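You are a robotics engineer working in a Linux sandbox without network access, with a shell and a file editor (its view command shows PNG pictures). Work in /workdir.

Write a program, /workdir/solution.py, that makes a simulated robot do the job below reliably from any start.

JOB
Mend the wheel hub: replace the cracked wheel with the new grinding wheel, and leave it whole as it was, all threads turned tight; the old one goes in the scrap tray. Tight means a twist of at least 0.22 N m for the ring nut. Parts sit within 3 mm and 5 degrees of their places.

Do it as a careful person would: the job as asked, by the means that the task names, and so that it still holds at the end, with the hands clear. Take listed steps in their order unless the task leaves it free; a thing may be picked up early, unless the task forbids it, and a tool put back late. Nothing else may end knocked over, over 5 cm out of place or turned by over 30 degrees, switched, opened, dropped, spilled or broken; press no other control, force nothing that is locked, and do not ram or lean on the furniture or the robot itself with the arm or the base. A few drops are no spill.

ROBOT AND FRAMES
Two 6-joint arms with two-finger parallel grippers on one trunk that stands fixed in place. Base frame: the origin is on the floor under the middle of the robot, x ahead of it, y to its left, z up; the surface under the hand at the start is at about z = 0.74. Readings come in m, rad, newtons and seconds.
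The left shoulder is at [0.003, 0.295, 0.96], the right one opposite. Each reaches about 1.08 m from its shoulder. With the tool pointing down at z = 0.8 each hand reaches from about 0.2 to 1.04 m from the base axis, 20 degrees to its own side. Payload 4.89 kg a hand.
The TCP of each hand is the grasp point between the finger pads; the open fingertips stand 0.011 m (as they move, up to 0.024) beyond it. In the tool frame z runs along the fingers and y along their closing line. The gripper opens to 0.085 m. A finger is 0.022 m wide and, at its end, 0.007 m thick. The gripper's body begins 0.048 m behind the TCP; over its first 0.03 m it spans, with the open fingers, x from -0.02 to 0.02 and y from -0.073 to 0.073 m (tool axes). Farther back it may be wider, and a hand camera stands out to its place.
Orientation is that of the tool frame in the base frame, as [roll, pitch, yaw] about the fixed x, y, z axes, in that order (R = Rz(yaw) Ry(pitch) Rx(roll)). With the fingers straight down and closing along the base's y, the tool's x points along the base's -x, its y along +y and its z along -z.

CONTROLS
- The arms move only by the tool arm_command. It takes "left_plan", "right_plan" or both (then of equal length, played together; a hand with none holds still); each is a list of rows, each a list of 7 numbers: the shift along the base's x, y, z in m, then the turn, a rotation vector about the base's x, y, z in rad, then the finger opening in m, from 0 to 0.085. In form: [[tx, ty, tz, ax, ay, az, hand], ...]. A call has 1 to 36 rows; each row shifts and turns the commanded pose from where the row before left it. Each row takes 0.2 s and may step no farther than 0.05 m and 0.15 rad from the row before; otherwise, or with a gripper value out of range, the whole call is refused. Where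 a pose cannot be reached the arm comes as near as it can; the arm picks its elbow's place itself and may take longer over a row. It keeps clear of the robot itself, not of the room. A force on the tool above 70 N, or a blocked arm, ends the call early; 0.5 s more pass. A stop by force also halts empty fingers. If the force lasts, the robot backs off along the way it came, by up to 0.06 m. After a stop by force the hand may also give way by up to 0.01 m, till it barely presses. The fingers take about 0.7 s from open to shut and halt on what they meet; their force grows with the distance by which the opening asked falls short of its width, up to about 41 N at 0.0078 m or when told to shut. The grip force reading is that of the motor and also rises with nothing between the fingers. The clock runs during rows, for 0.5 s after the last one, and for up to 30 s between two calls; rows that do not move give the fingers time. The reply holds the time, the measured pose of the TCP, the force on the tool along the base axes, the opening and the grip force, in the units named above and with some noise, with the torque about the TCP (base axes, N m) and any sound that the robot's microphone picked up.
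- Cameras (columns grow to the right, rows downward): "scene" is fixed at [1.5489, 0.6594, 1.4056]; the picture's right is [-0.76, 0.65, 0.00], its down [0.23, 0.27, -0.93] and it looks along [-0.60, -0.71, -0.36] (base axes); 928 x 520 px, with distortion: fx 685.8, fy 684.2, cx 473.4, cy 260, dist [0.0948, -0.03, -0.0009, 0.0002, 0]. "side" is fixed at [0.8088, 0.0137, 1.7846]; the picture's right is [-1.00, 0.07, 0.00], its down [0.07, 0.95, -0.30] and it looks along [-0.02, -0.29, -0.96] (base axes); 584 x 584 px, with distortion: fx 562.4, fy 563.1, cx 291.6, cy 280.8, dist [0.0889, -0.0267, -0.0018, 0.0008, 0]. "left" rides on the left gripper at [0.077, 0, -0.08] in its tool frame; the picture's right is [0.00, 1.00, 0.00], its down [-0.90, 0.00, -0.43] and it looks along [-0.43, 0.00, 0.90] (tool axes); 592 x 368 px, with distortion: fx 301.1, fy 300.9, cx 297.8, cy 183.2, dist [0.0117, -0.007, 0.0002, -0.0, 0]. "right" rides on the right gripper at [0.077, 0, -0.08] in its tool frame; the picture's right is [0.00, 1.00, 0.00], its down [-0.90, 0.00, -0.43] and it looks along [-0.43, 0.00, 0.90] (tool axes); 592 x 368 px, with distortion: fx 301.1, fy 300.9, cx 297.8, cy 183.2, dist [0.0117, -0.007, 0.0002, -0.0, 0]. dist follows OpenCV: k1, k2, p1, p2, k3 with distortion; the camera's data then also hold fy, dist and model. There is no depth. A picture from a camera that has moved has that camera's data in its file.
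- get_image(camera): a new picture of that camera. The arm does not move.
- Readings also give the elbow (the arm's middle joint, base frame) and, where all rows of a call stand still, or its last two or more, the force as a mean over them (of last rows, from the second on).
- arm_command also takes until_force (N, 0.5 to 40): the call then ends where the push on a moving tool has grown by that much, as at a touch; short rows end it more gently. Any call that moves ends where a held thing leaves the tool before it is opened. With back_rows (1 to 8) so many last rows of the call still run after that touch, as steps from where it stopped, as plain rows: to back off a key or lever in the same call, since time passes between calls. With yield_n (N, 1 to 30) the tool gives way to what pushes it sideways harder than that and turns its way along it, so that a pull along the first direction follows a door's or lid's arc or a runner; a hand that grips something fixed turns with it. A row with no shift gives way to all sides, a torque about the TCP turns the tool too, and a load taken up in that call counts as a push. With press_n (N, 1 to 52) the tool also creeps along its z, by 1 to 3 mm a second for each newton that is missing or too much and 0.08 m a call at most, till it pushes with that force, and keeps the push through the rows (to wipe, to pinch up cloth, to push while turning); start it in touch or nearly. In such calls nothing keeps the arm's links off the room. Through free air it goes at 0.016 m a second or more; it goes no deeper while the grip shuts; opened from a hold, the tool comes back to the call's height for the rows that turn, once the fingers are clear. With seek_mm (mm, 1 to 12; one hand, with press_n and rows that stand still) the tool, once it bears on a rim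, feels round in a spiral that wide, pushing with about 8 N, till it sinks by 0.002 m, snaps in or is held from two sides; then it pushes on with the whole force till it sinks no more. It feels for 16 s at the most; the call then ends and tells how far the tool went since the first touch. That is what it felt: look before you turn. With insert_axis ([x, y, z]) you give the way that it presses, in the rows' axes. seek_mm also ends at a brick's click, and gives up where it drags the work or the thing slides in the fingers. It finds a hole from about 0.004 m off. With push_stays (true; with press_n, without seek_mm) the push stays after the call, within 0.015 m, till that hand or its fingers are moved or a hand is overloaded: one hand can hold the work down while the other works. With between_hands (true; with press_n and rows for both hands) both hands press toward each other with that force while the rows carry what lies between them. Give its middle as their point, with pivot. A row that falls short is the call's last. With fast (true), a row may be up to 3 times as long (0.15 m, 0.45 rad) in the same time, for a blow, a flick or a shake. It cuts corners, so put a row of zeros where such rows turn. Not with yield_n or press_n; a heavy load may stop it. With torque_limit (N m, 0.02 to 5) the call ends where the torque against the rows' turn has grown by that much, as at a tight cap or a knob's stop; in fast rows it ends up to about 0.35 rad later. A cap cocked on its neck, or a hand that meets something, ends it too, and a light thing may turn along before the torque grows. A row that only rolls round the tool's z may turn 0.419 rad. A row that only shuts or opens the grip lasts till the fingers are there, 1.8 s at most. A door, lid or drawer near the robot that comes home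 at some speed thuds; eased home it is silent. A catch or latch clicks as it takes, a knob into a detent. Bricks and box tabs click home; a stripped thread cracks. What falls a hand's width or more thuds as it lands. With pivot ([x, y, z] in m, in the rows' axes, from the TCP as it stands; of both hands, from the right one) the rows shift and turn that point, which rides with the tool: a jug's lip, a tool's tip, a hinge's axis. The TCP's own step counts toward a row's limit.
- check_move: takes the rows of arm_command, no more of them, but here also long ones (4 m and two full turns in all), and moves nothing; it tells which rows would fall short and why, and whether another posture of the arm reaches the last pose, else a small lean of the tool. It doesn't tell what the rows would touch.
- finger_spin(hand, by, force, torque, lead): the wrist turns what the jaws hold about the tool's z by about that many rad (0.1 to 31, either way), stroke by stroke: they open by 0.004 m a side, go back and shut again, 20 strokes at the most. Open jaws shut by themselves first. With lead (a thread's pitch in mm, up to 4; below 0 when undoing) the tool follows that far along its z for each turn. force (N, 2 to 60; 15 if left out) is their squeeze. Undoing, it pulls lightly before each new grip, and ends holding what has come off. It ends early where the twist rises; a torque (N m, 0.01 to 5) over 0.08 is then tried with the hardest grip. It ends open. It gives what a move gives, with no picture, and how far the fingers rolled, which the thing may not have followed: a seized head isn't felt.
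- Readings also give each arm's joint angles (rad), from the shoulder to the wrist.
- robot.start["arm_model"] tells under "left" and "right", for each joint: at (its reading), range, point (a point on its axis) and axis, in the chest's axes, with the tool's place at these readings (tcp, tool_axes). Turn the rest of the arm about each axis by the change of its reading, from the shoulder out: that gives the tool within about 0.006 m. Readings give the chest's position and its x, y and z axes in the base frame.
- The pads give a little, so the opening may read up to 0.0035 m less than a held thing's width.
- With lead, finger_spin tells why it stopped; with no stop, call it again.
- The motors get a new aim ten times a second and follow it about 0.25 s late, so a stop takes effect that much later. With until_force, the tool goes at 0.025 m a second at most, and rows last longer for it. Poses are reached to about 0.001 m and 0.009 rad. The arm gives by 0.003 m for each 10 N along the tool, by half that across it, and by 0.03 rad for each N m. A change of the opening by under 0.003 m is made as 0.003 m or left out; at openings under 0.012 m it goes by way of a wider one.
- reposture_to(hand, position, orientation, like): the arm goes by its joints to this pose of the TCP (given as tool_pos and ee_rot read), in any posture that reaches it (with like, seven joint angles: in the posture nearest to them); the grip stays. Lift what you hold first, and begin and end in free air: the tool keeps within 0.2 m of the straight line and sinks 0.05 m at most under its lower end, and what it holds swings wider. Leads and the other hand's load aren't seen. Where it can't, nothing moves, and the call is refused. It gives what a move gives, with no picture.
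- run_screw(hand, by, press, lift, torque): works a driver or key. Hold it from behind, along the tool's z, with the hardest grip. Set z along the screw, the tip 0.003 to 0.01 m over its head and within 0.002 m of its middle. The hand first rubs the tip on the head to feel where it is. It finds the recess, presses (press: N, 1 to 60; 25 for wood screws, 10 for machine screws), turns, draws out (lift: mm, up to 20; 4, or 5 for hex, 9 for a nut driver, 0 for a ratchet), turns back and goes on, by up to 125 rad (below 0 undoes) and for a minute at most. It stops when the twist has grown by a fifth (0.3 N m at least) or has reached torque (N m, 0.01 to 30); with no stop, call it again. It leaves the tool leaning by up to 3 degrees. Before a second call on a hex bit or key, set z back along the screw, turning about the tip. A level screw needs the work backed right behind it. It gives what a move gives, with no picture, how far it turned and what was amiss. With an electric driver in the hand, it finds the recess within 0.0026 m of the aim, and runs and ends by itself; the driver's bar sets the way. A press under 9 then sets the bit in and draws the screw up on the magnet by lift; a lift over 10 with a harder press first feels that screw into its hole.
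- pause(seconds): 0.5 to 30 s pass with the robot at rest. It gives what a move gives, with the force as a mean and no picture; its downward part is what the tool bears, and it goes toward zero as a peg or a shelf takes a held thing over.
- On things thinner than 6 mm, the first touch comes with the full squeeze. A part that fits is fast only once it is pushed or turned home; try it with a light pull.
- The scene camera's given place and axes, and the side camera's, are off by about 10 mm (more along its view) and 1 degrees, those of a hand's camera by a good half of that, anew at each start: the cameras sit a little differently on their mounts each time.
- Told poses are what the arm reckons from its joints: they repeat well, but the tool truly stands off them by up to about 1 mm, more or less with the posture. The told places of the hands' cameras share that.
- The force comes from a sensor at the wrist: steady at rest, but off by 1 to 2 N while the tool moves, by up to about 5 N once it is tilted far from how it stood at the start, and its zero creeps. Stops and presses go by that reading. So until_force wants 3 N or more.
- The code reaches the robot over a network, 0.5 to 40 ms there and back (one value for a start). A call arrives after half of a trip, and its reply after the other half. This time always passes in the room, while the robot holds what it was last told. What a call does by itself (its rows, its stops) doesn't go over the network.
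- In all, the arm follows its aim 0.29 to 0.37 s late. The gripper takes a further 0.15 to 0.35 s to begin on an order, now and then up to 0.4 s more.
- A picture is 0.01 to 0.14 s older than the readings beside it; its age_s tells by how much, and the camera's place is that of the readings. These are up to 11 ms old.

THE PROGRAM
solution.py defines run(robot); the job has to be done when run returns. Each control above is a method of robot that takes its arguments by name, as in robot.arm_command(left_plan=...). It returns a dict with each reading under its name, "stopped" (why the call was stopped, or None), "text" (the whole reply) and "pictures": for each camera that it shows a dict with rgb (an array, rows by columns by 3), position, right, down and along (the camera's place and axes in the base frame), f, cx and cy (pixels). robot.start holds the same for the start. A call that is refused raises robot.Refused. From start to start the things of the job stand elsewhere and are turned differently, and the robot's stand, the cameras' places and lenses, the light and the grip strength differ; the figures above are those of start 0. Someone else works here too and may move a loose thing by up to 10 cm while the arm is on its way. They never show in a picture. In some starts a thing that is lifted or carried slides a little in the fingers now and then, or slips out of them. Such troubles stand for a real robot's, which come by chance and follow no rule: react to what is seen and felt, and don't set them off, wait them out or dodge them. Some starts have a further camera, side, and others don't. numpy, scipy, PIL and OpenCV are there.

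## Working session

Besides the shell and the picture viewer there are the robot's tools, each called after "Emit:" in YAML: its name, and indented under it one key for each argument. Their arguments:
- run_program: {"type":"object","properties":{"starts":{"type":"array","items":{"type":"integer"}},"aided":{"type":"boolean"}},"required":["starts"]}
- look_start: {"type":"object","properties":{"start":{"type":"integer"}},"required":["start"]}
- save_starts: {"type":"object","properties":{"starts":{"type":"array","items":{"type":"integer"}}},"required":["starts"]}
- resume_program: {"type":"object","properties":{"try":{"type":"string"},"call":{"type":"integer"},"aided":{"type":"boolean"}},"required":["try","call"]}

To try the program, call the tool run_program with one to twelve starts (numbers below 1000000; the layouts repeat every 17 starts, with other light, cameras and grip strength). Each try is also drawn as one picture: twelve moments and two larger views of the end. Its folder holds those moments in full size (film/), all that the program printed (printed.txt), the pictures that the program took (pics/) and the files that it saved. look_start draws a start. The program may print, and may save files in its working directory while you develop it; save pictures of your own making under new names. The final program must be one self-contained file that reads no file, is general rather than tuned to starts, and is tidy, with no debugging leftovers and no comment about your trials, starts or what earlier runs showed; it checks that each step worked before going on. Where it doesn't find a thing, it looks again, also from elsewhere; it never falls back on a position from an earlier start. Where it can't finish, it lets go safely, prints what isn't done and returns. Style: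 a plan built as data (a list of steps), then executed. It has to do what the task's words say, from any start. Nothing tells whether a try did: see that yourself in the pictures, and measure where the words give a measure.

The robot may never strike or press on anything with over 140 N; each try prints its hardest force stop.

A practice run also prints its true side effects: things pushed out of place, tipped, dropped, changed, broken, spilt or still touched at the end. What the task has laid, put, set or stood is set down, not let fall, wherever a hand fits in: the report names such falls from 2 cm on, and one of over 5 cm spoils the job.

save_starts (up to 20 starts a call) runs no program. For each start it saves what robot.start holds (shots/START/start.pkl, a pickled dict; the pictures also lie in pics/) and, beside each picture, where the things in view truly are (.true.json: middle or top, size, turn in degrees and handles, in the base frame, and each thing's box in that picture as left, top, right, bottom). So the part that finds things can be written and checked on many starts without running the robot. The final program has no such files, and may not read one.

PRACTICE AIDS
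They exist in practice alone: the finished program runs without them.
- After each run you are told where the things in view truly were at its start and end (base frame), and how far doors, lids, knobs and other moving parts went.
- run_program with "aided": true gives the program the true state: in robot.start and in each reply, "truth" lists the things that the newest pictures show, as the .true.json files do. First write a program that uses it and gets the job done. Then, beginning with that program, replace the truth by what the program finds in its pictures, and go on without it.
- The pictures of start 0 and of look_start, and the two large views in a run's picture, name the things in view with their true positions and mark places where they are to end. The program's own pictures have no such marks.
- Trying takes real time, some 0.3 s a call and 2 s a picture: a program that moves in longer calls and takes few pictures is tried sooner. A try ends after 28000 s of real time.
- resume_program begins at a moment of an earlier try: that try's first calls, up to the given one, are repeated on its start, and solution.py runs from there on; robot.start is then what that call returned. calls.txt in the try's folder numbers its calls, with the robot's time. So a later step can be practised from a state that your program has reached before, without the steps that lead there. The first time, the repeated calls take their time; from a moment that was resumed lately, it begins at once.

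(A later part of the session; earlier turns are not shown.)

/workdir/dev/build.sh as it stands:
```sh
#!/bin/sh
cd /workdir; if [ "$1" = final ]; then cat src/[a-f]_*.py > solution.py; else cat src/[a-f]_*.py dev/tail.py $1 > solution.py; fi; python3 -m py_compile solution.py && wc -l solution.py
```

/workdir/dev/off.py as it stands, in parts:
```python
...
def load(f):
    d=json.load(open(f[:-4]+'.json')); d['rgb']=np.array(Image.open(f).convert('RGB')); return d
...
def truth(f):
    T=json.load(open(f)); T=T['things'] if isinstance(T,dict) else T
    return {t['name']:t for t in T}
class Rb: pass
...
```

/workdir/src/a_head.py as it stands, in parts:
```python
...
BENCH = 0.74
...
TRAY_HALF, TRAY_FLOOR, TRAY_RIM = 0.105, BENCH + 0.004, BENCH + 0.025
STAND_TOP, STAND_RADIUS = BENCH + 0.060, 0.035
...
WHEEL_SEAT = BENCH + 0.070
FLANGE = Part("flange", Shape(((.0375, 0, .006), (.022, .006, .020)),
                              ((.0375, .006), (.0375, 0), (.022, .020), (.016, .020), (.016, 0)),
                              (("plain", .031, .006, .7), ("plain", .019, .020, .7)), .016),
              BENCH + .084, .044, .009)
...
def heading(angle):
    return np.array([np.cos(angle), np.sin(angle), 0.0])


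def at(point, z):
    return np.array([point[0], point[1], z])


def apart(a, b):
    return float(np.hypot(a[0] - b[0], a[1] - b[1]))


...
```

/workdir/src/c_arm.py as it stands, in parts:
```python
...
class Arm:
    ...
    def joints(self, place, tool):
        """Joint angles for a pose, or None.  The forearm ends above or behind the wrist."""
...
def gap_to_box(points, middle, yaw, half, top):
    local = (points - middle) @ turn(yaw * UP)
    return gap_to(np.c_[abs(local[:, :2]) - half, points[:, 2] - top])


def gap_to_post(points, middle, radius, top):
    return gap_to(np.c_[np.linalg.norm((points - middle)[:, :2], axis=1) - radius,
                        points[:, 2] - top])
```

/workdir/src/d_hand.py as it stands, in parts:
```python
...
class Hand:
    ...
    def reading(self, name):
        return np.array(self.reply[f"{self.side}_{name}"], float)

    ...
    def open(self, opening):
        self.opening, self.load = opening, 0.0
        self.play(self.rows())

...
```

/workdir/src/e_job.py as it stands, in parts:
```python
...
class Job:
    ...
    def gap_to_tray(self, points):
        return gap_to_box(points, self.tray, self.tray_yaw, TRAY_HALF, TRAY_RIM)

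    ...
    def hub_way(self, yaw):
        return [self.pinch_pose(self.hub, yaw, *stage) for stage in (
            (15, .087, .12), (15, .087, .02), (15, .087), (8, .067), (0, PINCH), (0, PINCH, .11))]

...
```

View /workdir/runs/022_start16/film.png

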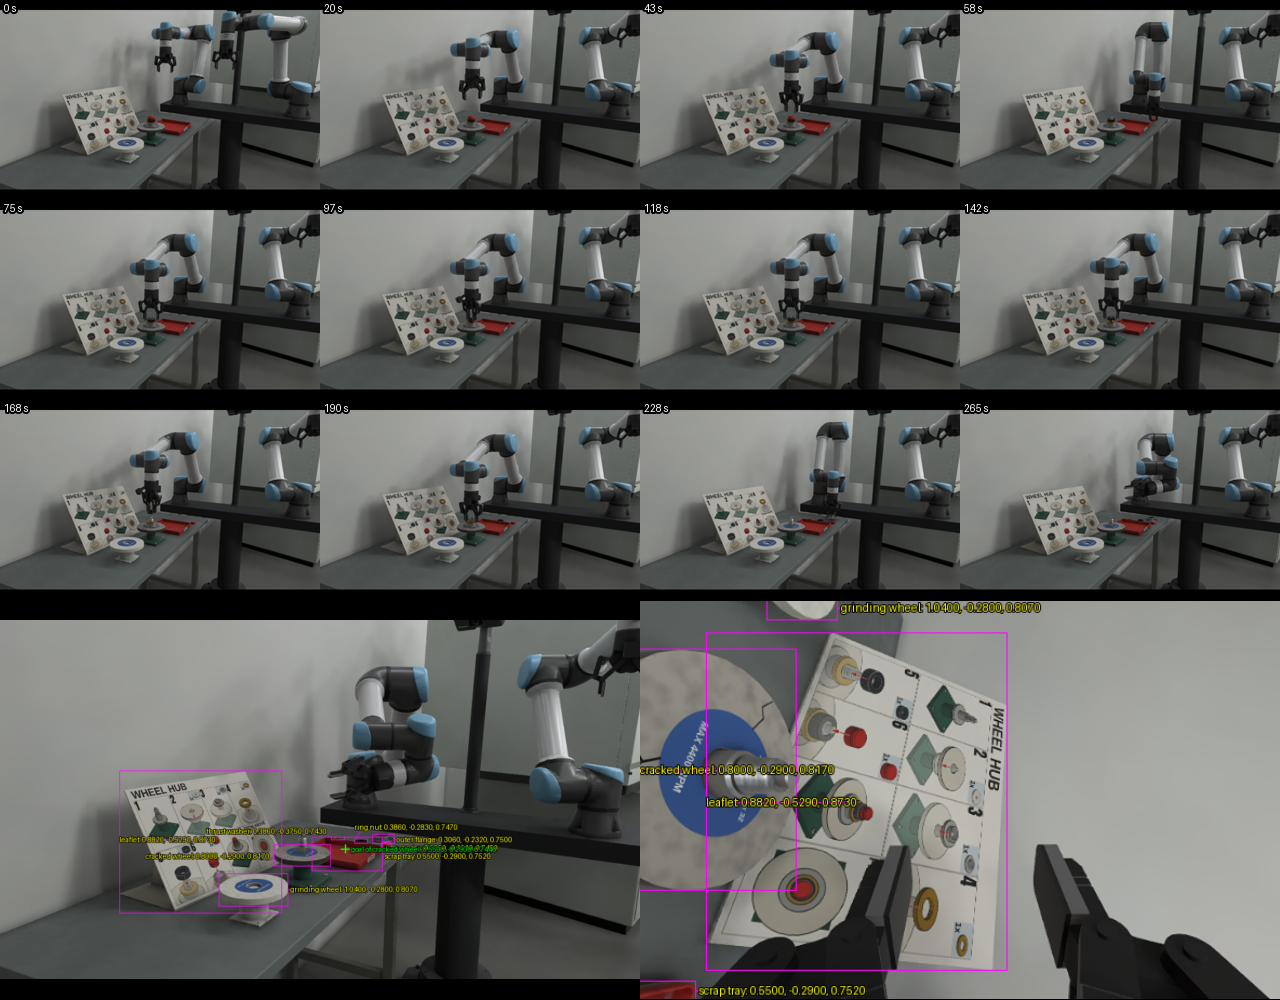

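```bash
cd /workdir && grep -v '^   T' runs/022_start12/log.txt | grep -B1 -A1 "robot's body" | cut -c1-330; awk '/== put the washer on/,0' runs/022_start12/log.txt | cut -c1-300 | head -70
```

```text
276.2 feel<<genexpr><scrap_old_wheel     p=[ 0.7342 -0.2273  0.8211] F=[0.3, 2.7, 1.9] Tz=-0.29 w=0.0304  {'until_force': 8} 
277.3 feel<<genexpr><scrap_old_wheel     p=[ 0.736  -0.2283  0.8198] F=[0.1, 2.8, 2.3] Tz=-0.27 w=0.0304  {'until_force': 8} ["right hand out of reach, approached as far as the arm can: row 2 (row 2: the arm would meet the robot's body; short by 0.004 m and 0.035 rad)"]
278.4 travel<go<settle                   p=[ 0.7497 -0.242   0.8177] F=[0.3, 2.6, 1.8] Tz=-0.27 w=0.0304   
--
455.3 travel<go<settle                   p=[ 0.3247 -0.3587  0.7999] F=[-0.2, -0.6, 0.3] Tz=0.01 w=0.07   ['stops so far: 1, the hardest at 70 N']
457.2 feel<reach_down<pick_up            p=[ 0.3249 -0.3585  0.7762] F=[0.1, -0.4, 0.3] Tz=0.02 w=0.07  {'until_force': 8} ["right hand out of reach, approached as far as the arm can: row 6 (row 6: the arm would meet the robot's body; short by 0.004 m and 0.0 rad)", 'stops so far: 1, the hardest at 70 N']
458.1 travel<go<settle                   p=[ 0.3249 -0.3586  0.7763] F=[0.3, -0.1, 0.5] Tz=0.02 w=0.07   ["right hand out of reach, approached as far as the arm can: row 1 (row 1: the arm would meet the robot's body; short by 0.014 m and 0.0 rad)", 'stops so far: 1, the hardest at 70 N']
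459.0 travel<go<settle                   p=[ 0.3249 -0.3586  0.7763] F=[0.2, -0.6, 0.4] Tz=0.02 w=0.07   ["right hand out of reach, approached as far as the arm can: row 1 (row 1: the arm would meet the robot's body; short by 0.014 m and 0.0 rad)", 'stops so far: 1, the hardest at 70 N']
460.3 open<locate<pick_up                p=[ 0.3249 -0.3586  0.7763] F=[0.0, -0.3, 0.3] Tz=0.02 w=0.0848   ['stops so far: 1, the hardest at 70 N']
--
468.0 travel<go<settle                   p=[ 0.3237 -0.3584  0.7999] F=[0.1, -0.4, 0.0] Tz=0.0 w=0.07   ['stops so far: 1, the hardest at 70 N']
469.9 feel<reach_down<pick_up            p=[ 0.3248 -0.3579  0.7758] F=[0.0, -0.7, 0.0] Tz=0.01 w=0.07  {'until_force': 8} ["right hand out of reach, approached as far as the arm can: row 6 (row 6: the arm would meet the robot's body; short by 0.004 m and 0.0 rad)", 'stops so far: 1, the hardest at 70 N']
470.8 travel<go<settle                   p=[ 0.3248 -0.3579  0.7758] F=[0.2, -0.7, -0.1] Tz=0.01 w=0.07   ["right hand out of reach, approached as far as the arm can: row 1 (row 1: the arm would meet the robot's body; short by 0.014 m and 0.0 rad)", 'stops so far: 1, the hardest at 70 N']
471.8 travel<go<settle                   p=[ 0.3248 -0.3579  0.7758] F=[0.4, -0.3, 0.1] Tz=0.01 w=0.07   ["right hand out of reach, approached as far as the arm can: row 1 (row 1: the arm would meet the robot's body; short by 0.014 m and 0.0 rad)", 'stops so far: 1, the hardest at 70 N']
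473.1 open<locate<pick_up                p=[ 0.3248 -0.3579  0.7758] F=[0.2, -0.7, 0.1] Tz=0.01 w=0.0848   ['stops so far: 1, the hardest at 70 N']
--
480.8 travel<go<settle                   p=[ 0.3245 -0.3588  0.8003] F=[0.6, 0.0, 0.1] Tz=0.01 w=0.07   ['stops so far: 1, the hardest at 70 N']
482.5 feel<reach_down<pick_up            p=[ 0.3238 -0.3598  0.7811] F=[0.0, -0.3, -0.2] Tz=0.01 w=0.07  {'until_force': 8} ["right hand out of reach, approached as far as the arm can: row 5 (row 5: the arm would meet the robot's body; short by 0.005 m and 0.0 rad)", 'stops so far: 1, the hardest at 70 N']
483.4 travel<go<settle                   p=[ 0.3238 -0.3598  0.7812] F=[-0.4, -0.3, 0.1] Tz=0.0 w=0.07   ["right hand out of reach, approached as far as the arm can: row 1 (row 1: the arm would meet the robot's body; short by 0.019 m and 0.0 rad)", 'stops so far: 1, the hardest at 70 N']
484.3 travel<go<settle                   p=[ 0.3238 -0.3598  0.7812] F=[-0.1, -0.5, 0.2] Tz=0.01 w=0.07   ["right hand out of reach, approached as far as the arm can: row 1 (row 1: the arm would meet the robot's body; short by 0.019 m and 0.0 rad)", 'stops so far: 1, the hardest at 70 N']
Traceback (most recent call last):
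== put the washer on
418.7 open<locate<pick_up                p=[ 0.8012 -0.2895  0.8677] F=[0.5, -0.4, 0.3] Tz=0.01 w=0.0851   
422.6 travel<hop<locate                  p=[ 0.383  -0.3669  0.8601] F=[0.3, 0.1, 0.1] Tz=0.02 w=0.0851   
LOOK 17 locate
   T grinding  [0.8, -0.29, 0.817] t0; outer fla [0.8, -0.29, 0.834] t0; thrust wa [0.382, -0.366, 0.743] t0; ring nut [0.381, -0.279, 0.747] t0; nose cap [0.381, -0.19, 0.748] t0; cracked w [0.566, -0.299, 0.751] t0; scrap tra [0.55, -0.29, 0.752] t0
   search [(0.86, array([ 0.3831, -0.3665,  0.74  ]))]
   fit [array([ 0.3831, -0.3667,  0.74  ]), array([0., 0.]), array([0., 0., 0., 0., 0., 0.]), np.float64(0.8785)]
424.4 open<pick_up<<lambda>              p=[ 0.3831 -0.3669  0.8602] F=[0.2, -0.2, -0.1] Tz=0.01 w=0.07   
425.7 travel<go<hop                      p=[ 0.383  -0.3662  0.8003] F=[0.4, -0.4, 0.2] Tz=0.02 w=0.07   
426.9 travel<go<settle                   p=[ 0.3832 -0.3663  0.8003] F=[0.6, -0.6, 0.1] Tz=0.01 w=0.07   
427.9 travel<go<settle                   p=[ 0.3832 -0.3679  0.8004] F=[0.8, -0.6, 0.2] Tz=0.01 w=0.0703   
429.1 travel<go<settle                   p=[ 0.3831 -0.3664  0.8004] F=[0.4, -0.7, -0.2] Tz=0.0 w=0.07   
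431.4 feel<reach_down<pick_up            p=[ 0.383  -0.3662  0.7617] F=[0.8, -0.2, 0.3] Tz=0.01 w=0.07  {'until_force': 8} 
432.5 travel<go<settle                   p=[ 0.383  -0.3663  0.7616] F=[0.6, -0.6, 0.1] Tz=0.01 w=0.07   
433.6 travel<go<settle                   p=[ 0.3832 -0.3676  0.7614] F=[0.9, -0.1, -0.2] Tz=0.0 w=0.07   
434.7 travel<go<settle                   p=[ 0.3832 -0.3659  0.7616] F=[0.5, -0.7, -0.1] Tz=0.0 w=0.07   
436.0 open<grasp<pick_up                 p=[ 0.3833 -0.366   0.7646] F=[0.5, -0.7, -0.2] Tz=0.01 w=0.004 STOP  ['stops so far: 1, the hardest at 70 N', 'stopped in row 1 (right hand): the force on the tool passed its limit at 70 N (the readings are from after the stop); the commanded pose is now the
438.1 open<locate<pick_up                p=[ 0.3833 -0.3659  0.7644] F=[0.8, -0.7, 0.1] Tz=0.0 w=0.0848   ['stops so far: 1, the hardest at 70 N']
439.6 travel<go<hop                      p=[ 0.3828 -0.3661  0.8599] F=[0.5, -0.3, -0.2] Tz=-0.02 w=0.0848   ['stops so far: 1, the hardest at 70 N']
LOOK 18 locate
   T grinding  [0.8, -0.29, 0.817] t0; outer fla [0.8, -0.29, 0.834] t0; thrust wa [0.324, -0.358, 0.743] t0; ring nut [0.381, -0.279, 0.747] t0; nose cap [0.381, -0.19, 0.748] t0; cracked w [0.566, -0.299, 0.751] t0; scrap tra [0.55, -0.29, 0.752] t0
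   search []
441.5 travel<go<hop                      p=[ 0.3826 -0.367   0.9997] F=[0.3, -0.4, -0.3] Tz=-0.01 w=0.0848   ['stops so far: 1, the hardest at 70 N']
LOOK 19 locate
   T grinding  [0.8, -0.29, 0.817] t0; outer fla [0.8, -0.29, 0.834] t0; thrust wa [0.324, -0.358, 0.743] t0; ring nut [0.381, -0.279, 0.747] t0; nose cap [0.381, -0.19, 0.748] t0; cracked w [0.566, -0.299, 0.751] t0; scrap tra [0.55, -0.29, 0.752] t0
   search [(0.91, array([ 0.3238, -0.3587,  0.74  ])), (0.1, array([ 0.2918, -0.3794,  0.74  ]))]
   search [(0.88, array([ 0.3231, -0.3594,  0.758 ])), (0.12, array([ 0.2871, -0.364 ,  0.758 ]))]
   search [(0.36, array([ 0.3151, -0.3654,  0.824 ])), (0.11, array([ 0.2945, -0.378 ,  0.824 ]))]
445.8 travel<hop<confirm                 p=[ 0.3245 -0.3584  0.8604] F=[0.3, -0.4, -0.3] Tz=0.01 w=0.0848   ['stops so far: 1, the hardest at 70 N']
LOOK 20 confirm
   T grinding  [0.8, -0.29, 0.817] t0; outer fla [0.8, -0.29, 0.834] t0; thrust wa [0.324, -0.358, 0.743] t0; ring nut [0.381, -0.279, 0.747] t0; nose cap [0.381, -0.19, 0.748] t0; cracked w [0.566, -0.299, 0.751] t0; scrap tra [0.55, -0.29, 0.752] t0
   search [(0.9, array([ 0.3251, -0.358 ,  0.74  ]))]
449.1 travel<go<hop                      p=[ 0.3253 -0.3586  0.8604] F=[0.5, 0.0, 0.0] Tz=0.0 w=0.0848   ['stops so far: 1, the hardest at 70 N']
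LOOK 21 confirm
   T grinding  [0.8, -0.29, 0.817] t0; outer fla [0.8, -0.29, 0.834] t0; thrust wa [0.324, -0.358, 0.743] t0; ring nut [0.381, -0.279, 0.747] t0; nose cap [0.381, -0.19, 0.748] t0; cracked w [0.566, -0.299, 0.751] t0; scrap tra [0.55, -0.29, 0.752] t0
   search [(0.87, array([ 0.3251, -0.3587,  0.74  ]))]
   fit [array([ 0.3247, -0.3587,  0.7405]), array([0., 0.]), array([0., 0., 0., 0., 0., 0.]), np.float64(0.8356)]
450.6 open<pick_up<<lambda>              p=[ 0.3253 -0.3586  0.8604] F=[0.2, -0.3, 0.0] Tz=0.0 w=0.07   ['stops so far: 1, the hardest at 70 N']
451.9 travel<go<hop                      p=[ 0.3247 -0.3588  0.8001] F=[0.1, -0.4, 0.1] Tz=0.01 w=0.07   ['stops so far: 1, the hardest at 70 N']
453.1 travel<go<settle                   p=[ 0.3247 -0.3588  0.7999] F=[0.8, -0.3, 0.2] Tz=0.0 w=0.07   ['stops so far: 1, the hardest at 70 N']
454.2 travel<go<settle                   p=[ 0.3247 -0.3588  0.8   ] F=[0.2, -0.1, 0.2] Tz=0.01 w=0.07   ['stops so far: 1, the hardest at 70 N']
455.3 travel<go<settle                   p=[ 0.3247 -0.3587  0.7999] F=[-0.2, -0.6, 0.3] Tz=0.01 w=0.07   ['stops so far: 1, the hardest at 70 N']
457.2 feel<reach_down<pick_up            p=[ 0.3249 -0.3585  0.7762] F=[0.1, -0.4, 0.3] Tz=0.02 w=0.07  {'until_force': 8} ["right hand out of reach, approached as far as the arm can: row 6 (row 6: the arm would meet the robot's body; short by 0.004 m and 0.0 rad)", 'stops so far: 1, the hardest at 
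458.1 travel<go<settle                   p=[ 0.3249 -0.3586  0.7763] F=[0.3, -0.1, 0.5] Tz=0.02 w=0.07   ["right hand out of reach, approached as far as the arm can: row 1 (row 1: the arm would meet the robot's body; short by 0.014 m and 0.0 rad)", 'stops so far: 1, the hardest at 70 N']
459.0 travel<go<settle                   p=[ 0.3249 -0.3586  0.7763] F=[0.2, -0.6, 0.4] Tz=0.02 w=0.07   ["right hand out of reach, approached as far as the arm can: row 1 (row 1: the arm would meet the robot's body; short by 0.014 m and 0.0 rad)", 'stops so far: 1, the hardest at 70 N']
460.3 open<locate<pick_up                p=[ 0.3249 -0.3586  0.7763] F=[0.0, -0.3, 0.3] Tz=0.02 w=0.0848   ['stops so far: 1, the hardest at 70 N']
461.8 travel<go<hop                      p=[ 0.324  -0.3584  0.8605] F=[0.1, -0.3, -0.1] Tz=-0.01 w=0.0848   ['stops so far: 1, the hardest at 70 N']
LOOK 22 locate
   T grinding  [0.8, -0.29, 0.817] t0; outer fla [0.8, -0.29, 0.834] t0; thrust wa [0.324, -0.358, 0.743] t0; ring nut [0.381, -0.279, 0.747] t0; nose cap [0.381, -0.19, 0.748] t0; cracked w [0.566, -0.299, 0.751] t0; scrap tra [0.55, -0.29, 0.752] t0
   search [(0.87, array([ 0.3247, -0.3587,  0.7405])), (0.12, array([ 0.3427, -0.3567,  0.7405]))]
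   fit [array([ 0.3244, -0.3587,  0.7405]), array([0., 0.]), array([0., 0., 0., 0., 0., 0.]), np.float64(0.8744)]
463.4 open<pick_up<<lambda>              p=[ 0.3241 -0.3584  0.8605] F=[-0.2, -0.3, 0.0] Tz=-0.01 w=0.07   ['stops so far: 1, the hardest at 70 N']
464.7 travel<go<hop                      p=[ 0.3246 -0.3592  0.7999] F=[0.0, -0.2, 0.2] Tz=0.0 w=0.07   ['stops so far: 1, the hardest at 70 N']
465.8 travel<go<settle                   p=[ 0.3249 -0.358   0.7997] F=[0.2, -0.1, 0.3] Tz=0.0 w=0.07   ['stops so far: 1, the hardest at 70 N']
466.9 travel<go<settle                   p=[ 0.3245 -0.3594  0.7999] F=[0.3, -0.2, 0.1] Tz=0.0 w=0.07   ['stops so far: 1, the hardest at 70 N']
468.0 travel<go<settle                   p=[ 0.3237 -0.3584  0.7999] F=[0.1, -0.4, 0.0] Tz=0.0 w=0.07   ['stops so far: 1, the hardest at 70 N']
469.9 feel<reach_down<pick_up            p=[ 0.3248 -0.3579  0.7758] F=[0.0, -0.7, 0.0] Tz=0.01 w=0.07  {'until_force': 8} ["right hand out of reach, approached as far as the arm can: row 6 (row 6: the arm would meet the robot's body; short by 0.004 m and 0.0 rad)", 'stops so far: 1, the hardest at 
470.8 travel<go<settle                   p=[ 0.3248 -0.3579  0.7758] F=[0.2, -0.7, -0.1] Tz=0.01 w=0.07   ["right hand out of reach, approached as far as the arm can: row 1 (row 1: the arm would meet the robot's body; short by 0.014 m and 0.0 rad)", 'stops so far: 1, the hardest at 70 N']
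471.8 travel<go<settle                   p=[ 0.3248 -0.3579  0.7758] F=[0.4, -0.3, 0.1] Tz=0.01 w=0.07   ["right hand out of reach, approached as far as the arm can: row 1 (row 1: the arm would meet the robot's body; short by 0.014 m and 0.0 rad)", 'stops so far: 1, the hardest at 70 N']
473.1 open<locate<pick_up                p=[ 0.3248 -0.3579  0.7758] F=[0.2, -0.7, 0.1] Tz=0.01 w=0.0848   ['stops so far: 1, the hardest at 70 N']
474.6 travel<go<hop                      p=[ 0.324  -0.3595  0.8601] F=[0.3, 0.0, -0.3] Tz=-0.02 w=0.0848   ['stops so far: 1, the hardest at 70 N']
LOOK 23 locate
   T grinding  [0.8, -0.29, 0.817] t0; outer fla [0.8, -0.29, 0.834] t0; thrust wa [0.324, -0.358, 0.743] t0; ring nut [0.381, -0.279, 0.747] t0; nose cap [0.381, -0.19, 0.748] t0; cracked w [0.566, -0.299, 0.751] t0; scrap tra [0.55, -0.29, 0.752] t0
   search [(0.87, array([ 0.3244, -0.3587,  0.7405]))]
   fit [array([ 0.3245, -0.3588,  0.7405]), array([0., 0.]), array([0., 0., 0., 0., 0., 0.]), np.float64(0.8738)]
476.1 open<pick_up<<lambda>              p=[ 0.3241 -0.3594  0.8601] F=[0.2, 0.0, -0.3] Tz=-0.01 w=0.07   ['stops so far: 1, the hardest at 70 N']
477.4 travel<go<hop                      p=[ 0.3243 -0.3588  0.8003] F=[-0.1, -0.6, 0.2] Tz=0.01 w=0.07   ['stops so far: 1, the hardest at 70 N']
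478.5 travel<go<settle                   p=[ 0.3252 -0.3581  0.8001] F=[0.3, -0.5, 0.2] Tz=0.01 w=0.07   ['stops so far: 1, the hardest at 70 N']
479.7 travel<go<settle                   p=[ 0.3245 -0.3589  0.8003] F=[0.3, 0.0, -0.2] Tz=0.0 w=0.07   ['stops so far: 1, the hardest at 70 N']
480.8 travel<go<settle                   p=[ 0.3245 -0.3588  0.8003] F=[0.6, 0.0, 0.1] Tz=0.01 w=0.07   ['stops so far: 1, the hardest at 70 N']
```

```bash
cd /workdir && cat dev/t5.py; python3 - <<'E'
import pickle,numpy as np
np.set_printoptions(precision=4,suppress=True,linewidth=200)
for s in (2,4,12,16):
    st=pickle.load(open(f'shots/{s}/start.pkl','rb'))
    m=st['arm_model']['right']
    print(s,st['chest position'],m['point'][0],np.array(m['range']).T)
E
```

```text
from off import *
class Rb: pass
seen=set()
for s in range(17):
    r=Rb(); r.start=pickle.load(open(f'/workdir/shots/{s}/start.pkl','rb')); T={k:v for f in glob.glob(f'/workdir/shots/{s}/pics/*.true.json') for k,v in truth(f).items()}
    j=Job(r); j.hub=at(T['nose cap']['centre'],WHEEL_SEAT)
    if tuple(j.hub) in seen: continue
    seen.add(tuple(j.hub))
    j.spare=at(T['grinding wheel']['centre'],STAND_TOP); yw=np.radians(T['nose cap']['yaw']+180); j.tray=at(j.hub-.25*heading(yw),TRAY_FLOOR); j.tray_yaw=yw
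    j.row=np.arctan2(*(j.spare-j.tray)[1::-1]); j.front=-np.sign(j.hub@heading(j.row+np.pi/2)); j.hand=min(j.hands,key=lambda h:apart(h.arm.base,j.hub)); h=j.hand
    t0=time.time(); out=[]; ch=[]
    for c,f in (([(y,) for y in j.yaws(1.5)],lambda y:(j.hub_way(y),.03)),([(y,) for y in j.yaws(5)],lambda y:([p[:2] for p in j.tray_way(y)],.014)),([(y,p) for p in(8,10,12) for y in j.yaws(2)],lambda *c:(j.spare_way(*c),.035))):
        g,b=max(((j.clearance(*f(*x)),x) for x in c),key=lambda r:r[0]); out.append(f'{np.degrees(b[0]-j.row):.0f} {b[1:]} {g*1e3:.1f}'); ch.append(f(*b)[0])
    H,Tw,Sw=ch; lev=(j.on_row(j.hub,-.1,0,1.05),sideways(j.row,.2,j.front))
    legs=[(lev,H[0]),(H[5],Tw[0]),((Tw[-1][0]+.06*UP,Tw[-1][1]),Sw[0]),(Sw[5],Sw[6]),(Sw[6],H[5]),(H[0],lev)]
    res=[]
    for (p0,R0),(p1,R1) in legs:
        rv=Rotation.from_matrix(R1@R0.T).as_rotvec(); res.append(round(1e3*j.clearance([(p0+(p1-p0)*t,turn(rv*t)@R0) for t in np.linspace(0,1,12)],.03)))
    print(s,h.side,j.hub[:2],j.front,out,res,round(time.time()-t0,1),h.arm.joints(h.place,h.tool)-h.reading('joint angles') if s==0 else '')
2 [-0.0001, 0.0, 0.96] [0.06, -0.42, 0.0] [[-2.9671 -1.6581  0.      0.0349 -1.1519 -2.9671 -3.0543]
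 [ 2.9671  1.9548  0.      2.8623  4.7648  2.9671  3.0543]]
4 [-0.0, -0.0, 0.9599] [0.06, -0.42, 0.0] [[-2.9671 -1.6581  0.      0.0349 -1.1519 -2.9671 -3.0543]
 [ 2.9671  1.9548  0.      2.8623  4.7648  2.9671  3.0543]]
12 [-0.0001, -0.0003, 0.96] [0.06, -0.42, 0.0] [[-2.9671 -1.6581  0.      0.0349 -1.1519 -2.9671 -3.0543]
 [ 2.9671  1.9548  0.      2.8623  4.7648  2.9671  3.0543]]
16 [0.0001, 0.0001, 0.96] [0.06, -0.42, 0.0] [[-2.9671 -1.6581  0.      0.0349 -1.1519 -2.9671 -3.0543]
 [ 2.9671  1.9548  0.      2.8623  4.7648  2.9671  3.0543]]
```

```bash
cd /workdir && sed -n 110,120p runs/022_start16/calls.txt; grep -A1 "  hub " runs/022_start16/log.txt | cut -c1-400; cat > dev/x_body.py <<'E'

def run(robot):
    st=robot.start
    if 'arm_model' not in st or 'pictures' not in st or 'right' not in st['pictures']:
        s0=pickle.load(open('/workdir/shots/16/start.pkl','rb')); st={**s0,**{k:v for k,v in st.items() if k not in('pictures',)}}
    class R: pass
    r=R(); r.start=pickle.load(open('/workdir/shots/16/start.pkl','rb'))
    job=Job(r); h=job.hand=job.hands[1]; h.robot=robot; h.reply=robot.start
    job.hub=np.array([.8,-.29,WHEEL_SEAT]); job.row=0.04; job.front=1; h.opening=.03
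    print(h.place,h.reading('joint angles'),h.arm.joints(h.place,h.tool))
    def chk(poses):
        rows=[];p,t=h.place,h.tool
        for q,u in poses:
            rows+=h.rows(q-p,Rotation.from_matrix(u@t.T).as_rotvec()); p,t=q,u
        r=robot.check_move(right_plan=rows); return r
    r=chk(job.hub_way(np.radians(-43))); print({k:v for k,v in r.items() if k!='pictures'})
    for hub in ((.8,-.29),(.8,-.24),(.85,-.19)):
      job.hub=at(hub,WHEEL_SEAT)
      for yaw in range(-56,-24,2):
        out=''
        way=job.hub_way(np.radians(yaw))
        for k in (2,3,4):
            r=chk([way[0],way[1],*way[2:k+1]]); t=r['text']
            j=h.arm.joints(*way[k])
            out+=f" | {'BODY' if 'body' in t else 'SHRT' if 'short by' in t else 'ok  '} {None if j is None else j[[1,3,4,5,6]].round(2)}"
        print(hub,yaw,out)
E
dev/build.sh dev/x_body.py
```

```text
110 231.1 s arm_command
111 232.3 s arm_command
112 235.3 s arm_command
113 235.3 s get_image
114 237.3 s arm_command
115 238.6 s arm_command
116 242.8 s reposture_to
117 245.7 s arm_command
118 246.7 s arm_command
119 247.7 s arm_command
120 248.7 s arm_command
  hub [ 0.8001 -0.2895  0.81  ] spare [ 1.0408 -0.279   0.8   ] tray [ 0.5516 -0.2902  0.744 ] 0.0 row 0.030423205813476 spots [array([ 0.3857, -0.1914,  0.74  ]), array([ 0.3857, -0.2834,  0.74  ]), array([ 0.3857, -0.3754,  0.74  ]), array([ 0.3057, -0.2314,  0.74  ])] mount [-0.003   0.0014 -0.0037  0.0072  0.0021 -0.0058]
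== take the cap off
1398 solution.py
```

Emit:
resume_program:
  try: "022_start16"
  call: 116

```text
start 16: the program ran to its end; ended at 244 s after 145 calls; force stops 0; side effects: none; picture: runs/023_start16/film.png
truly, at the start (base frame, m): grinding wheel middle [1.04, -0.28, 0.807], turned -180.0 degrees; outer flange middle [0.8, -0.29, 0.834], turned -180.0 degrees; thrust washer middle [0.8, -0.29, 0.847], turned -180.0 degrees; ring nut middle [0.8, -0.29, 0.857], turned -180.0 degrees; nose cap middle [0.8, -0.29, 0.873], turned -180.0 degrees; cracked wheel middle [0.8, -0.29, 0.817], turned -180.0 degrees; hub tray top [0.55, -0.29, 0.744], turned -180.0 degrees; scrap tray middle [0.55, -0.29, 0.752], turned -180.0 degrees
truly, at the end (base frame, m): grinding wheel middle [1.04, -0.28, 0.807], turned -180.0 degrees; outer flange middle [0.306, -0.232, 0.75], turned 180.0 degrees; thrust washer middle [0.386, -0.375, 0.743], turned 180.0 degrees; ring nut middle [0.386, -0.283, 0.747], turned 108.0 degrees; nose cap middle [0.385, -0.191, 0.748], turned -179.0 degrees; cracked wheel middle [0.8, -0.29, 0.817], turned -180.0 degrees; hub tray top [0.55, -0.29, 0.744], turned -180.0 degrees; scrap tray middle [0.55, -0.29, 0.752], turned -180.0 degrees; leaflet middle [0.882, -0.529, 0.873], turned 175.0 degrees
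1] | ok   [ 0.96  1.33  0.37 -2.71 -1.26] | ok   [ 0.96  1.43  0.82 -2.7  -1.57]
(0.8, -0.24) -38  | ok   [ 0.93  1.3   0.1  -2.64 -1.06] | ok   [ 0.93  1.38  0.43 -2.67 -1.29] | ok   [ 0.94  1.47  0.85 -2.66 -1.57]
(0.8, -0.24) -36  | ok   [ 0.9   1.36  0.17 -2.6  -1.11] | ok   [ 0.9   1.43  0.48 -2.63 -1.32] | ok   [ 0.92  1.51  0.87 -2.62 -1.57]
(0.8, -0.24) -34  | ok   [ 0.87  1.42  0.23 -2.56 -1.15] | ok   [ 0.88  1.48  0.53 -2.58 -1.34] | ok   [ 0.91  1.55  0.89 -2.57 -1.57]
(0.8, -0.24) -32  | ok   [ 0.84  1.47  0.29 -2.52 -1.18] | ok   [ 0.86  1.53  0.57 -2.54 -1.36] | ok   [ 0.89  1.59  0.91 -2.53 -1.57]
(0.8, -0.24) -30  | ok   [ 0.82  1.53  0.34 -2.48 -1.22] | ok   [ 0.84  1.57  0.61 -2.49 -1.38] | ok   [ 0.88  1.62  0.93 -2.48 -1.57]
(0.8, -0.24) -28  | ok   [ 0.79  1.57  0.39 -2.44 -1.25] | ok   [ 0.82  1.62  0.65 -2.45 -1.4 ] | ok   [ 0.86  1.66  0.95 -2.43 -1.57]
(0.8, -0.24) -26  | ok   [ 0.77  1.62  0.43 -2.39 -1.28] | ok   [ 0.8   1.66  0.68 -2.4  -1.42] | ok   [ 0.85  1.69  0.97 -2.39 -1.57]
(0.85, -0.19) -56  | BODY None | BODY None | BODY None
(0.85, -0.19) -54  | BODY None | BODY None | BODY None
(0.85, -0.19) -52  | BODY None | BODY None | BODY None
(0.85, -0.19) -50  | BODY None | BODY None | BODY None
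(0.85, -0.19) -48  | BODY None | BODY None | BODY None
(0.85, -0.19) -46  | BODY None | BODY None | BODY None
(0.85, -0.19) -44  | ok   None | BODY None | BODY None
(0.85, -0.19) -42  | ok   None | BODY None | BODY None
(0.85, -0.19) -40  | ok   [ 1.15  0.87 -0.21 -2.7  -0.97] | ok   None | BODY None
(0.85, -0.19) -38  | ok   [ 1.1   0.96 -0.11 -2.67 -1.02] | ok   [ 1.08  1.07  0.24 -2.7  -1.27] | ok   [ 1.07  1.19  0.69 -2.7  -1.57]
(0.85, -0.19) -36  | ok   [ 1.06  1.04 -0.03 -2.63 -1.07] | ok   [ 1.05  1.13  0.3  -2.66 -1.3 ] | ok   [ 1.05  1.24  0.71 -2.66 -1.57]
(0.85, -0.19) -34  | ok   [ 1.02  1.11  0.04 -2.6  -1.11] | ok   [ 1.02  1.19  0.36 -2.62 -1.32] | ok   [ 1.03  1.28  0.74 -2.61 -1.57]
(0.85, -0.19) -32  | ok   [ 0.99  1.18  0.11 -2.56 -1.15] | ok   [ 0.99  1.25  0.4  -2.58 -1.35] | ok   [ 1.01  1.32  0.76 -2.57 -1.57]
(0.85, -0.19) -30  | ok   [ 0.96  1.24  0.17 -2.52 -1.19] | ok   [ 0.96  1.3   0.45 -2.53 -1.37] | ok   [ 0.99  1.36  0.78 -2.53 -1.57]
(0.85, -0.19) -28  | ok   [ 0.93  1.3   0.22 -2.48 -1.22] | ok   [ 0.94  1.35  0.49 -2.49 -1.39] | ok   [ 0.97  1.4   0.8  -2.48 -1.57]
(0.85, -0.19) -26  | ok   [ 0.9   1.35  0.27 -2.43 -1.25] | ok   [ 0.92  1.4   0.53 -2.45 -1.4 ] | ok   [ 0.96  1.44  0.83 -2.43 -1.57]
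```

```bash
cd /workdir && head -30 runs/023_start16/printed.txt | cut -c1-900
```

```text
[ 0.7005 -0.2926  1.0504] [-0.035  0.169  0.     1.885  0.286 -1.504 -1.588] [-0.0358  0.1697  0.      1.8856  0.2848 -1.5038 -1.5884]
{'stopped': None, 'text': 'every row is in reach', 'every row is in reach': ''}
(0.8, -0.29) -56  | BODY None | BODY None | BODY None
(0.8, -0.29) -54  | BODY None | BODY None | BODY None
(0.8, -0.29) -52  | ok   None | BODY None | BODY None
(0.8, -0.29) -50  | ok   None | BODY None | BODY None
(0.8, -0.29) -48  | ok   None | BODY None | BODY None
(0.8, -0.29) -46  | ok   [ 1.    1.2  -0.06 -2.72 -0.93] | BODY None | BODY None
(0.8, -0.29) -44  | ok   [ 0.96  1.27  0.02 -2.68 -0.99] | ok   [ 0.94  1.35  0.38 -2.72 -1.25] | BODY [ 0.95  1.46  0.84 -2.71 -1.57]
(0.8, -0.29) -42  | ok   [ 0.92  1.33  0.1  -2.65 -1.05] | ok   [ 0.92  1.41  0.44 -2.68 -1.29] | ok   [ 0.93  1.5   0.86 -2.67 -1.57]
(0.8, -0.29) -40  | ok   [ 0.89  1.39  0.17 -2.61 -1.09] | ok   [ 0.89  1.46  0.49 -2.64 -1.31] | ok   [ 0.91  1.54  0.88 -2.63 -1.57]
(0.8, -0.29) -38  | ok   [ 0.86  1.45  0.24 -2.57 -1.14] | ok   [ 0.87  1.51  0.54 -2.59 -1.34] | ok   [ 0.9   1.58  0.91 -2.58 -1.57]
(0.8, -0.29) -36  | ok   [ 0.83  1.5   0.29 -2.53 -1.18] | ok   [ 0.85  1.56  0.58 -2.55 -1.36] | ok   [ 0.88  1.62  0.93 -2.54 -1.57]
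(0.8, -0.29) -34  | ok   [ 0.81  1.55  0.35 -2.49 -1.21] | ok   [ 0.83  1.6   0.62 -2.5  -1.38] | ok   [ 0.87  1.65  0.95 -2.49 -1.57]
(0.8, -0.29) -32  | ok   [ 0.78  1.6   0.39 -2.45 -1.24] | ok   [ 0.81  1.64  0.66 -2.46 -1.4 ] | ok   [ 0.85  1.68  0.97 -2.44 -1.57]
(0.8, -0.29) -30  | ok   [ 0.76  1.64  0.44 -2.4  -1.27] | ok   [ 0.79  1.68  0.69 -2.41 -1.41] | ok   [ 0.84  1.72  0.99 -2.4  -1.57]
(0.8, -0.29) -28  | ok   [ 0.74  1.69  0.48 -2.35 -1.3 ] | ok   [ 0.77  1.72  0.72 -2.36 -1.43] | ok   [ 0.83  1.75  1.   -2.35 -1.57]
(0.8, -0.29) -26  | ok   [ 0.72  1.73  0.52 -2.31 -1.33] | ok   [ 0.76  1.76  0.75 -2.31 -1.44] | ok   [ 0.82  1.78  1.02 -2.3  -1.57]
(0.8, -0.24) -56  | BODY None | BODY None | BODY None
(0.8, -0.24) -54  | BODY None | BODY None | BODY None
(0.8, -0.24) -52  | BODY None | BODY None | BODY None
(0.8, -0.24) -50  | BODY None | BODY None | BODY None
(0.8, -0.24) -48  | ok   None | BODY None | BODY None
(0.8, -0.24) -46  | ok   None | BODY None | BODY None
(0.8, -0.24) -44  | ok   None | BODY None | BODY None
(0.8, -0.24) -42  | ok   [ 1.01  1.17 -0.06 -2.71 -0.95] | BODY None | BODY None
(0.8, -0.24) -40  | ok   [ 0.97  1.24  0.02 -2.68 -1.01] | ok   [ 0.96  1.33  0.37 -2.71 -1.26] | ok   [ 0.96  1.43  0.82 -2.7  -1.57]
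(0.8, -0.24) -38  | ok   [ 0.93  1.3   0.1  -2.64 -1.06] | ok   [ 0.93  1.38  0.43 -2.67 -1.29] | ok   [ 0.94  1.47  0.85 -2.66 -1.57]
(0.8, -0.24) -36  | ok   [ 0.9   1.36  0.17 -2.6  -1.11] | ok   [ 0.9   1.43  0.48 -2.63 -1.32] | ok   [ 0.92  1.51  0.87 -2.62 -1.57]
(0.8, -0.24) -34  | ok   [ 0.87  1.42  0.23 -2.56 -1.15] | ok   [ 0.88  1.48  0.53 -2.58 -1.34] | ok   [ 0.91  1.55  0.89 -2.57 -1.57]
```

```bash
cd /workdir/dev && cat > t7.py <<'E'
from off import *
seen=set()
for s in range(17):
    r=Rb(); r.start=pickle.load(open(f'/workdir/shots/{s}/start.pkl','rb')); T={k:v for f in glob.glob(f'/workdir/shots/{s}/pics/*.true.json') for k,v in truth(f).items()}
    j=Job(r); j.hub=at(T['nose cap']['centre'],WHEEL_SEAT)
    if tuple(j.hub) in seen: continue
    seen.add(tuple(j.hub))
    j.spare=at(T['grinding wheel']['centre'],STAND_TOP); yw=np.radians(T['nose cap']['yaw']+180); j.tray=at(j.hub-.25*heading(yw),TRAY_FLOOR); j.tray_yaw=yw
    j.row=yw; j.front=-np.sign(j.hub@heading(j.row+np.pi/2)); j.hand=min(j.hands,key=lambda h:apart(h.arm.base,j.hub)); h=j.hand
    print(s,h.side,j.hub[:2],j.front)
    for sl in range(30,50,2):
        yaw=j.row-j.front*np.radians(sl); G=[];J=[]
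        for place,tool in j.hub_way(yaw):
            q=h.arm.joints(place,tool)
            if q is None: break
            balls=h.arm.balls(q,.03); points, over = balls[:, :3], balls[:, 2] - BENCH
            gaps=np.array([2*over-balls[:,3],j.gap_to_tray(points),gap_to_post(points, j.hub, FLANGE.shape.radius, WHEEL_SEAT),gap_to_box(points, j.hub, j.row, .06, BENCH + .012)])-balls[:,3]
            G.append(gaps.min(1)); J.append(abs(q[5]))
        else:
            G=np.array(G); print('   ',sl,(G.min(0)*1e3).round(1),G.argmin(0),'tray by stage',(G[2:5,1]*1e3).round(1),'j5',np.round(J,2))
E
python3 t7.py
```

```text
0 right [ 0.85 -0.29] 1.0
    30 [21.7 -0.2 54.2 23.1] [4 3 4 4] tray by stage [12.7 -0.2  8.3] j5 [2.37 2.37 2.37 2.38 2.37 2.37]
    32 [21.7 -0.2 54.2 22. ] [4 3 4 4] tray by stage [12.7 -0.2 10.4] j5 [2.42 2.42 2.42 2.43 2.42 2.42]
    34 [21.7 -0.2 54.1 21.2] [4 3 4 4] tray by stage [12.7 -0.2 11. ] j5 [2.46 2.46 2.46 2.48 2.46 2.46]
    36 [21.7 -0.2 54.1 20.7] [4 3 4 4] tray by stage [12.7 -0.2 11.4] j5 [2.5  2.5  2.5  2.52 2.51 2.51]
    38 [21.7  0.3 54.1 20.7] [4 3 4 4] tray by stage [13.4  0.3 12. ] j5 [2.55 2.55 2.55 2.57 2.56 2.56]
    40 [21.7  2.  54.1 20.9] [4 3 4 4] tray by stage [14.7  2.  13.1] j5 [2.58 2.58 2.58 2.61 2.6  2.6 ]
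    42 [21.7  4.7 54.1 21.6] [4 3 4 4] tray by stage [15.6  4.7 14.8] j5 [2.62 2.62 2.62 2.65 2.64 2.64]
    44 [21.7  8.4 54.1 22.5] [4 3 4 4] tray by stage [18.   8.4 17.1] j5 [2.66 2.66 2.66 2.69 2.69 2.69]
1 right [ 0.85 -0.24] 1.0
    30 [21.9 -0.1 54.  23.1] [4 3 4 4] tray by stage [12.9 -0.1  8.4] j5 [2.45 2.45 2.45 2.46 2.45 2.45]
    32 [21.9 -0.1 54.  22. ] [4 3 4 4] tray by stage [12.9 -0.1 10.6] j5 [2.49 2.49 2.49 2.51 2.5  2.5 ]
    34 [21.9 -0.1 54.  21.2] [4 3 4 4] tray by stage [12.9 -0.1 11.1] j5 [2.53 2.53 2.53 2.55 2.54 2.54]
    36 [21.9 -0.1 54.  20.8] [4 3 4 4] tray by stage [12.9 -0.1 11.6] j5 [2.57 2.57 2.57 2.59 2.59 2.59]
    38 [21.9  0.4 54.  20.7] [4 3 4 4] tray by stage [13.5  0.4 12.2] j5 [2.61 2.61 2.61 2.64 2.63 2.63]
    40 [21.9  2.2 54.  21. ] [4 3 4 4] tray by stage [14.8  2.2 13.3] j5 [2.65 2.65 2.65 2.68 2.67 2.67]
    42 [21.9  4.9 54.  21.7] [4 3 4 4] tray by stage [15.7  4.9 15. ] j5 [2.68 2.68 2.68 2.72 2.71 2.71]
2 right [ 0.8  -0.24] 1.0
    30 [21.9 -0.1 54.1 23.1] [4 3 4 4] tray by stage [12.9 -0.1  8.4] j5 [2.48 2.48 2.48 2.49 2.48 2.48]
    32 [21.9 -0.1 54.1 22. ] [4 3 4 4] tray by stage [12.9 -0.1 10.5] j5 [2.52 2.52 2.52 2.54 2.53 2.53]
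    34 [21.9 -0.1 54.1 21.2] [4 3 4 4] tray by stage [12.9 -0.1 11.1] j5 [2.56 2.56 2.56 2.58 2.57 2.57]
    36 [21.9 -0.1 54.1 20.8] [4 3 4 4] tray by stage [12.9 -0.1 11.6] j5 [2.6  2.6  2.6  2.63 2.62 2.62]
    38 [21.9  0.4 54.1 20.7] [4 3 4 4] tray by stage [13.5  0.4 12.2] j5 [2.64 2.64 2.64 2.67 2.66 2.66]
    40 [21.9  2.2 54.1 21. ] [4 3 4 4] tray by stage [14.9  2.2 13.2] j5 [2.68 2.68 2.68 2.71 2.7  2.7 ]
3 left [0.806 0.255] 1.0
    30 [21.6 -0.2 54.1 23.1] [4 3 4 4] tray by stage [12.7 -0.2  8.3] j5 [2.08 2.08 2.08 2.08 2.07 2.07]
    32 [21.6 -0.2 54.1 22. ] [4 3 4 4] tray by stage [12.7 -0.2 10.5] j5 [2.03 2.03 2.03 2.03 2.02 2.02]
    34 [21.6 -0.2 54.1 21.2] [4 3 4 4] tray by stage [12.7 -0.2 11. ] j5 [1.97 1.97 1.97 1.97 1.96 1.96]
    36 [21.6 -0.2 54.1 20.7] [4 3 4 4] tray by stage [12.7 -0.2 11.4] j5 [1.92 1.92 1.92 1.91 1.9  1.9 ]
    38 [21.6  0.3 54.1 20.6] [4 3 4 4] tray by stage [13.4  0.3 12. ] j5 [1.86 1.86 1.86 1.86 1.85 1.85]
    40 [21.6  2.  54.1 20.9] [4 3 4 4] tray by stage [14.7  2.  13.1] j5 [1.8  1.8  1.8  1.8  1.79 1.79]
    42 [21.6  4.7 54.1 21.6] [4 3 4 4] tray by stage [15.6  4.7 14.8] j5 [1.74 1.74 1.74 1.74 1.73 1.73]
    44 [21.6  8.5 54.1 22.5] [4 3 4 4] tray by stage [18.   8.5 17.1] j5 [1.68 1.68 1.68 1.67 1.67 1.67]
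    46 [21.6 13.4 54.1 22.5] [4 3 4 4] tray by stage [21.6 13.4 19.9] j5 [1.61 1.61 1.61 1.61 1.61 1.61]
    48 [21.6 18.8 54.1 21.6] [4 3 4 4] tray by stage [26.  18.8 23.2] j5 [1.55 1.55 1.55 1.55 1.55 1.55]
6 right [ 0.8  -0.34] 1.0
    30 [22.  -0.  54.1 23.2] [4 3 4 4] tray by stage [12.9 -0.   8.3] j5 [2.31 2.31 2.31 2.32 2.3  2.3 ]
    32 [22.  -0.  54.1 22.1] [4 3 4 4] tray by stage [12.9 -0.  10.5] j5 [2.36 2.36 2.36 2.37 2.35 2.35]
    34 [22.  -0.  54.1 21.3] [4 3 4 4] tray by stage [12.9 -0.  11.1] j5 [2.41 2.41 2.41 2.42 2.4  2.4 ]
    36 [22.  -0.  54.1 20.8] [4 3 4 4] tray by stage [12.9 -0.  11.6] j5 [2.45 2.45 2.45 2.47 2.45 2.45]
    38 [22.   0.4 54.1 20.7] [4 3 4 4] tray by stage [13.5  0.4 12.2] j5 [2.5  2.5  2.5  2.51 2.5  2.5 ]
    40 [22.   2.2 54.1 21. ] [4 3 4 4] tray by stage [14.9  2.2 13.2] j5 [2.54 2.54 2.54 2.56 2.54 2.54]
    42 [22.   4.8 54.1 21.7] [4 3 4 4] tray by stage [15.8  4.8 15. ] j5 [2.58 2.58 2.58 2.6  2.59 2.59]
    44 [22.   8.5 54.1 22.6] [4 3 4 4] tray by stage [18.1  8.5 17.2] j5 [2.62 2.62 2.62 2.64 2.63 2.63]
    46 [22.  13.4 54.1 22.7] [4 3 4 4] tray by stage [21.7 13.4 20.1] j5 [2.66 2.66 2.66 2.69 2.68 2.68]
10 right [ 0.85 -0.19] 1.0
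    30 [22.  -0.  54.2 23.2] [4 3 4 4] tray by stage [12.9 -0.   8.3] j5 [2.52 2.52 2.52 2.54 2.53 2.53]
    32 [22.  -0.  54.2 22.1] [4 3 4 4] tray by stage [12.9 -0.  10.4] j5 [2.56 2.56 2.56 2.58 2.57 2.57]
    34 [22.  -0.  54.2 21.3] [4 3 4 4] tray by stage [12.9 -0.  11.1] j5 [2.6  2.6  2.6  2.62 2.61 2.61]
    36 [22.  -0.  54.2 20.9] [4 3 4 4] tray by stage [12.9 -0.  11.6] j5 [2.63 2.63 2.63 2.66 2.66 2.66]
    38 [22.   0.4 54.2 20.8] [4 3 4 4] tray by stage [13.5  0.4 12.2] j5 [2.67 2.67 2.67 2.7  2.7  2.7 ]
12 right [ 0.8  -0.29] 1.0
    30 [21.4 -0.3 54.2 23.1] [4 3 4 4] tray by stage [12.7 -0.3  8.2] j5 [2.4  2.4  2.4  2.41 2.4  2.4 ]
    32 [21.4 -0.3 54.2 21.9] [4 3 4 4] tray by stage [12.7 -0.3 10.3] j5 [2.45 2.45 2.45 2.46 2.44 2.44]
    34 [21.4 -0.3 54.2 21.1] [4 3 4 4] tray by stage [12.7 -0.3 10.9] j5 [2.49 2.49 2.49 2.51 2.49 2.49]
    36 [21.4 -0.3 54.2 20.7] [4 3 4 4] tray by stage [12.7 -0.3 11.3] j5 [2.53 2.53 2.53 2.55 2.54 2.54]
    38 [21.4  0.1 54.2 20.6] [4 3 4 4] tray by stage [13.3  0.1 11.9] j5 [2.57 2.57 2.57 2.59 2.58 2.58]
    40 [21.4  1.9 54.2 20.8] [4 3 4 4] tray by stage [14.7  1.9 12.9] j5 [2.61 2.61 2.61 2.64 2.63 2.63]
    42 [21.4  4.6 54.2 21.5] [4 3 4 4] tray by stage [15.5  4.6 14.7] j5 [2.65 2.65 2.65 2.68 2.67 2.67]
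14 left [0.771 0.29 ] 1.0
    30 [22.  -0.  54.1 23.2] [4 3 4 4] tray by stage [12.9 -0.   8.3] j5 [2.03 2.03 2.03 2.03 2.01 2.01]
    32 [22.  -0.  54.1 22.1] [4 3 4 4] tray by stage [12.9 -0.  10.5] j5 [1.97 1.97 1.97 1.97 1.96 1.96]
    34 [22.  -0.  54.1 21.3] [4 3 4 4] tray by stage [12.9 -0.  11.1] j5 [1.91 1.91 1.91 1.91 1.9  1.9 ]
    36 [22.  -0.  54.1 20.9] [4 3 4 4] tray by stage [12.9 -0.  11.6] j5 [1.85 1.85 1.85 1.85 1.84 1.84]
    38 [22.   0.4 54.1 20.8] [4 3 4 4] tray by stage [13.5  0.4 12.2] j5 [1.79 1.79 1.79 1.78 1.78 1.78]
    40 [22.   2.2 54.1 21.1] [4 3 4 4] tray by stage [14.9  2.2 13.3] j5 [1.72 1.72 1.72 1.72 1.72 1.72]
    42 [22.   4.8 54.1 21.7] [4 3 4 4] tray by stage [15.8  4.8 15. ] j5 [1.66 1.66 1.66 1.66 1.65 1.65]
    44 [22.   8.6 54.1 22.7] [4 3 4 4] tray by stage [18.2  8.6 17.3] j5 [1.59 1.59 1.59 1.59 1.59 1.59]
    46 [22.  13.5 54.1 22.7] [4 3 4 4] tray by stage [21.8 13.5 20.1] j5 [1.53 1.53 1.53 1.53 1.53 1.53]
    48 [22.  18.9 54.1 21.7] [4 3 4 4] tray by stage [26.1 18.9 23.4] j5 [1.46 1.46 1.46 1.46 1.47 1.47]
```

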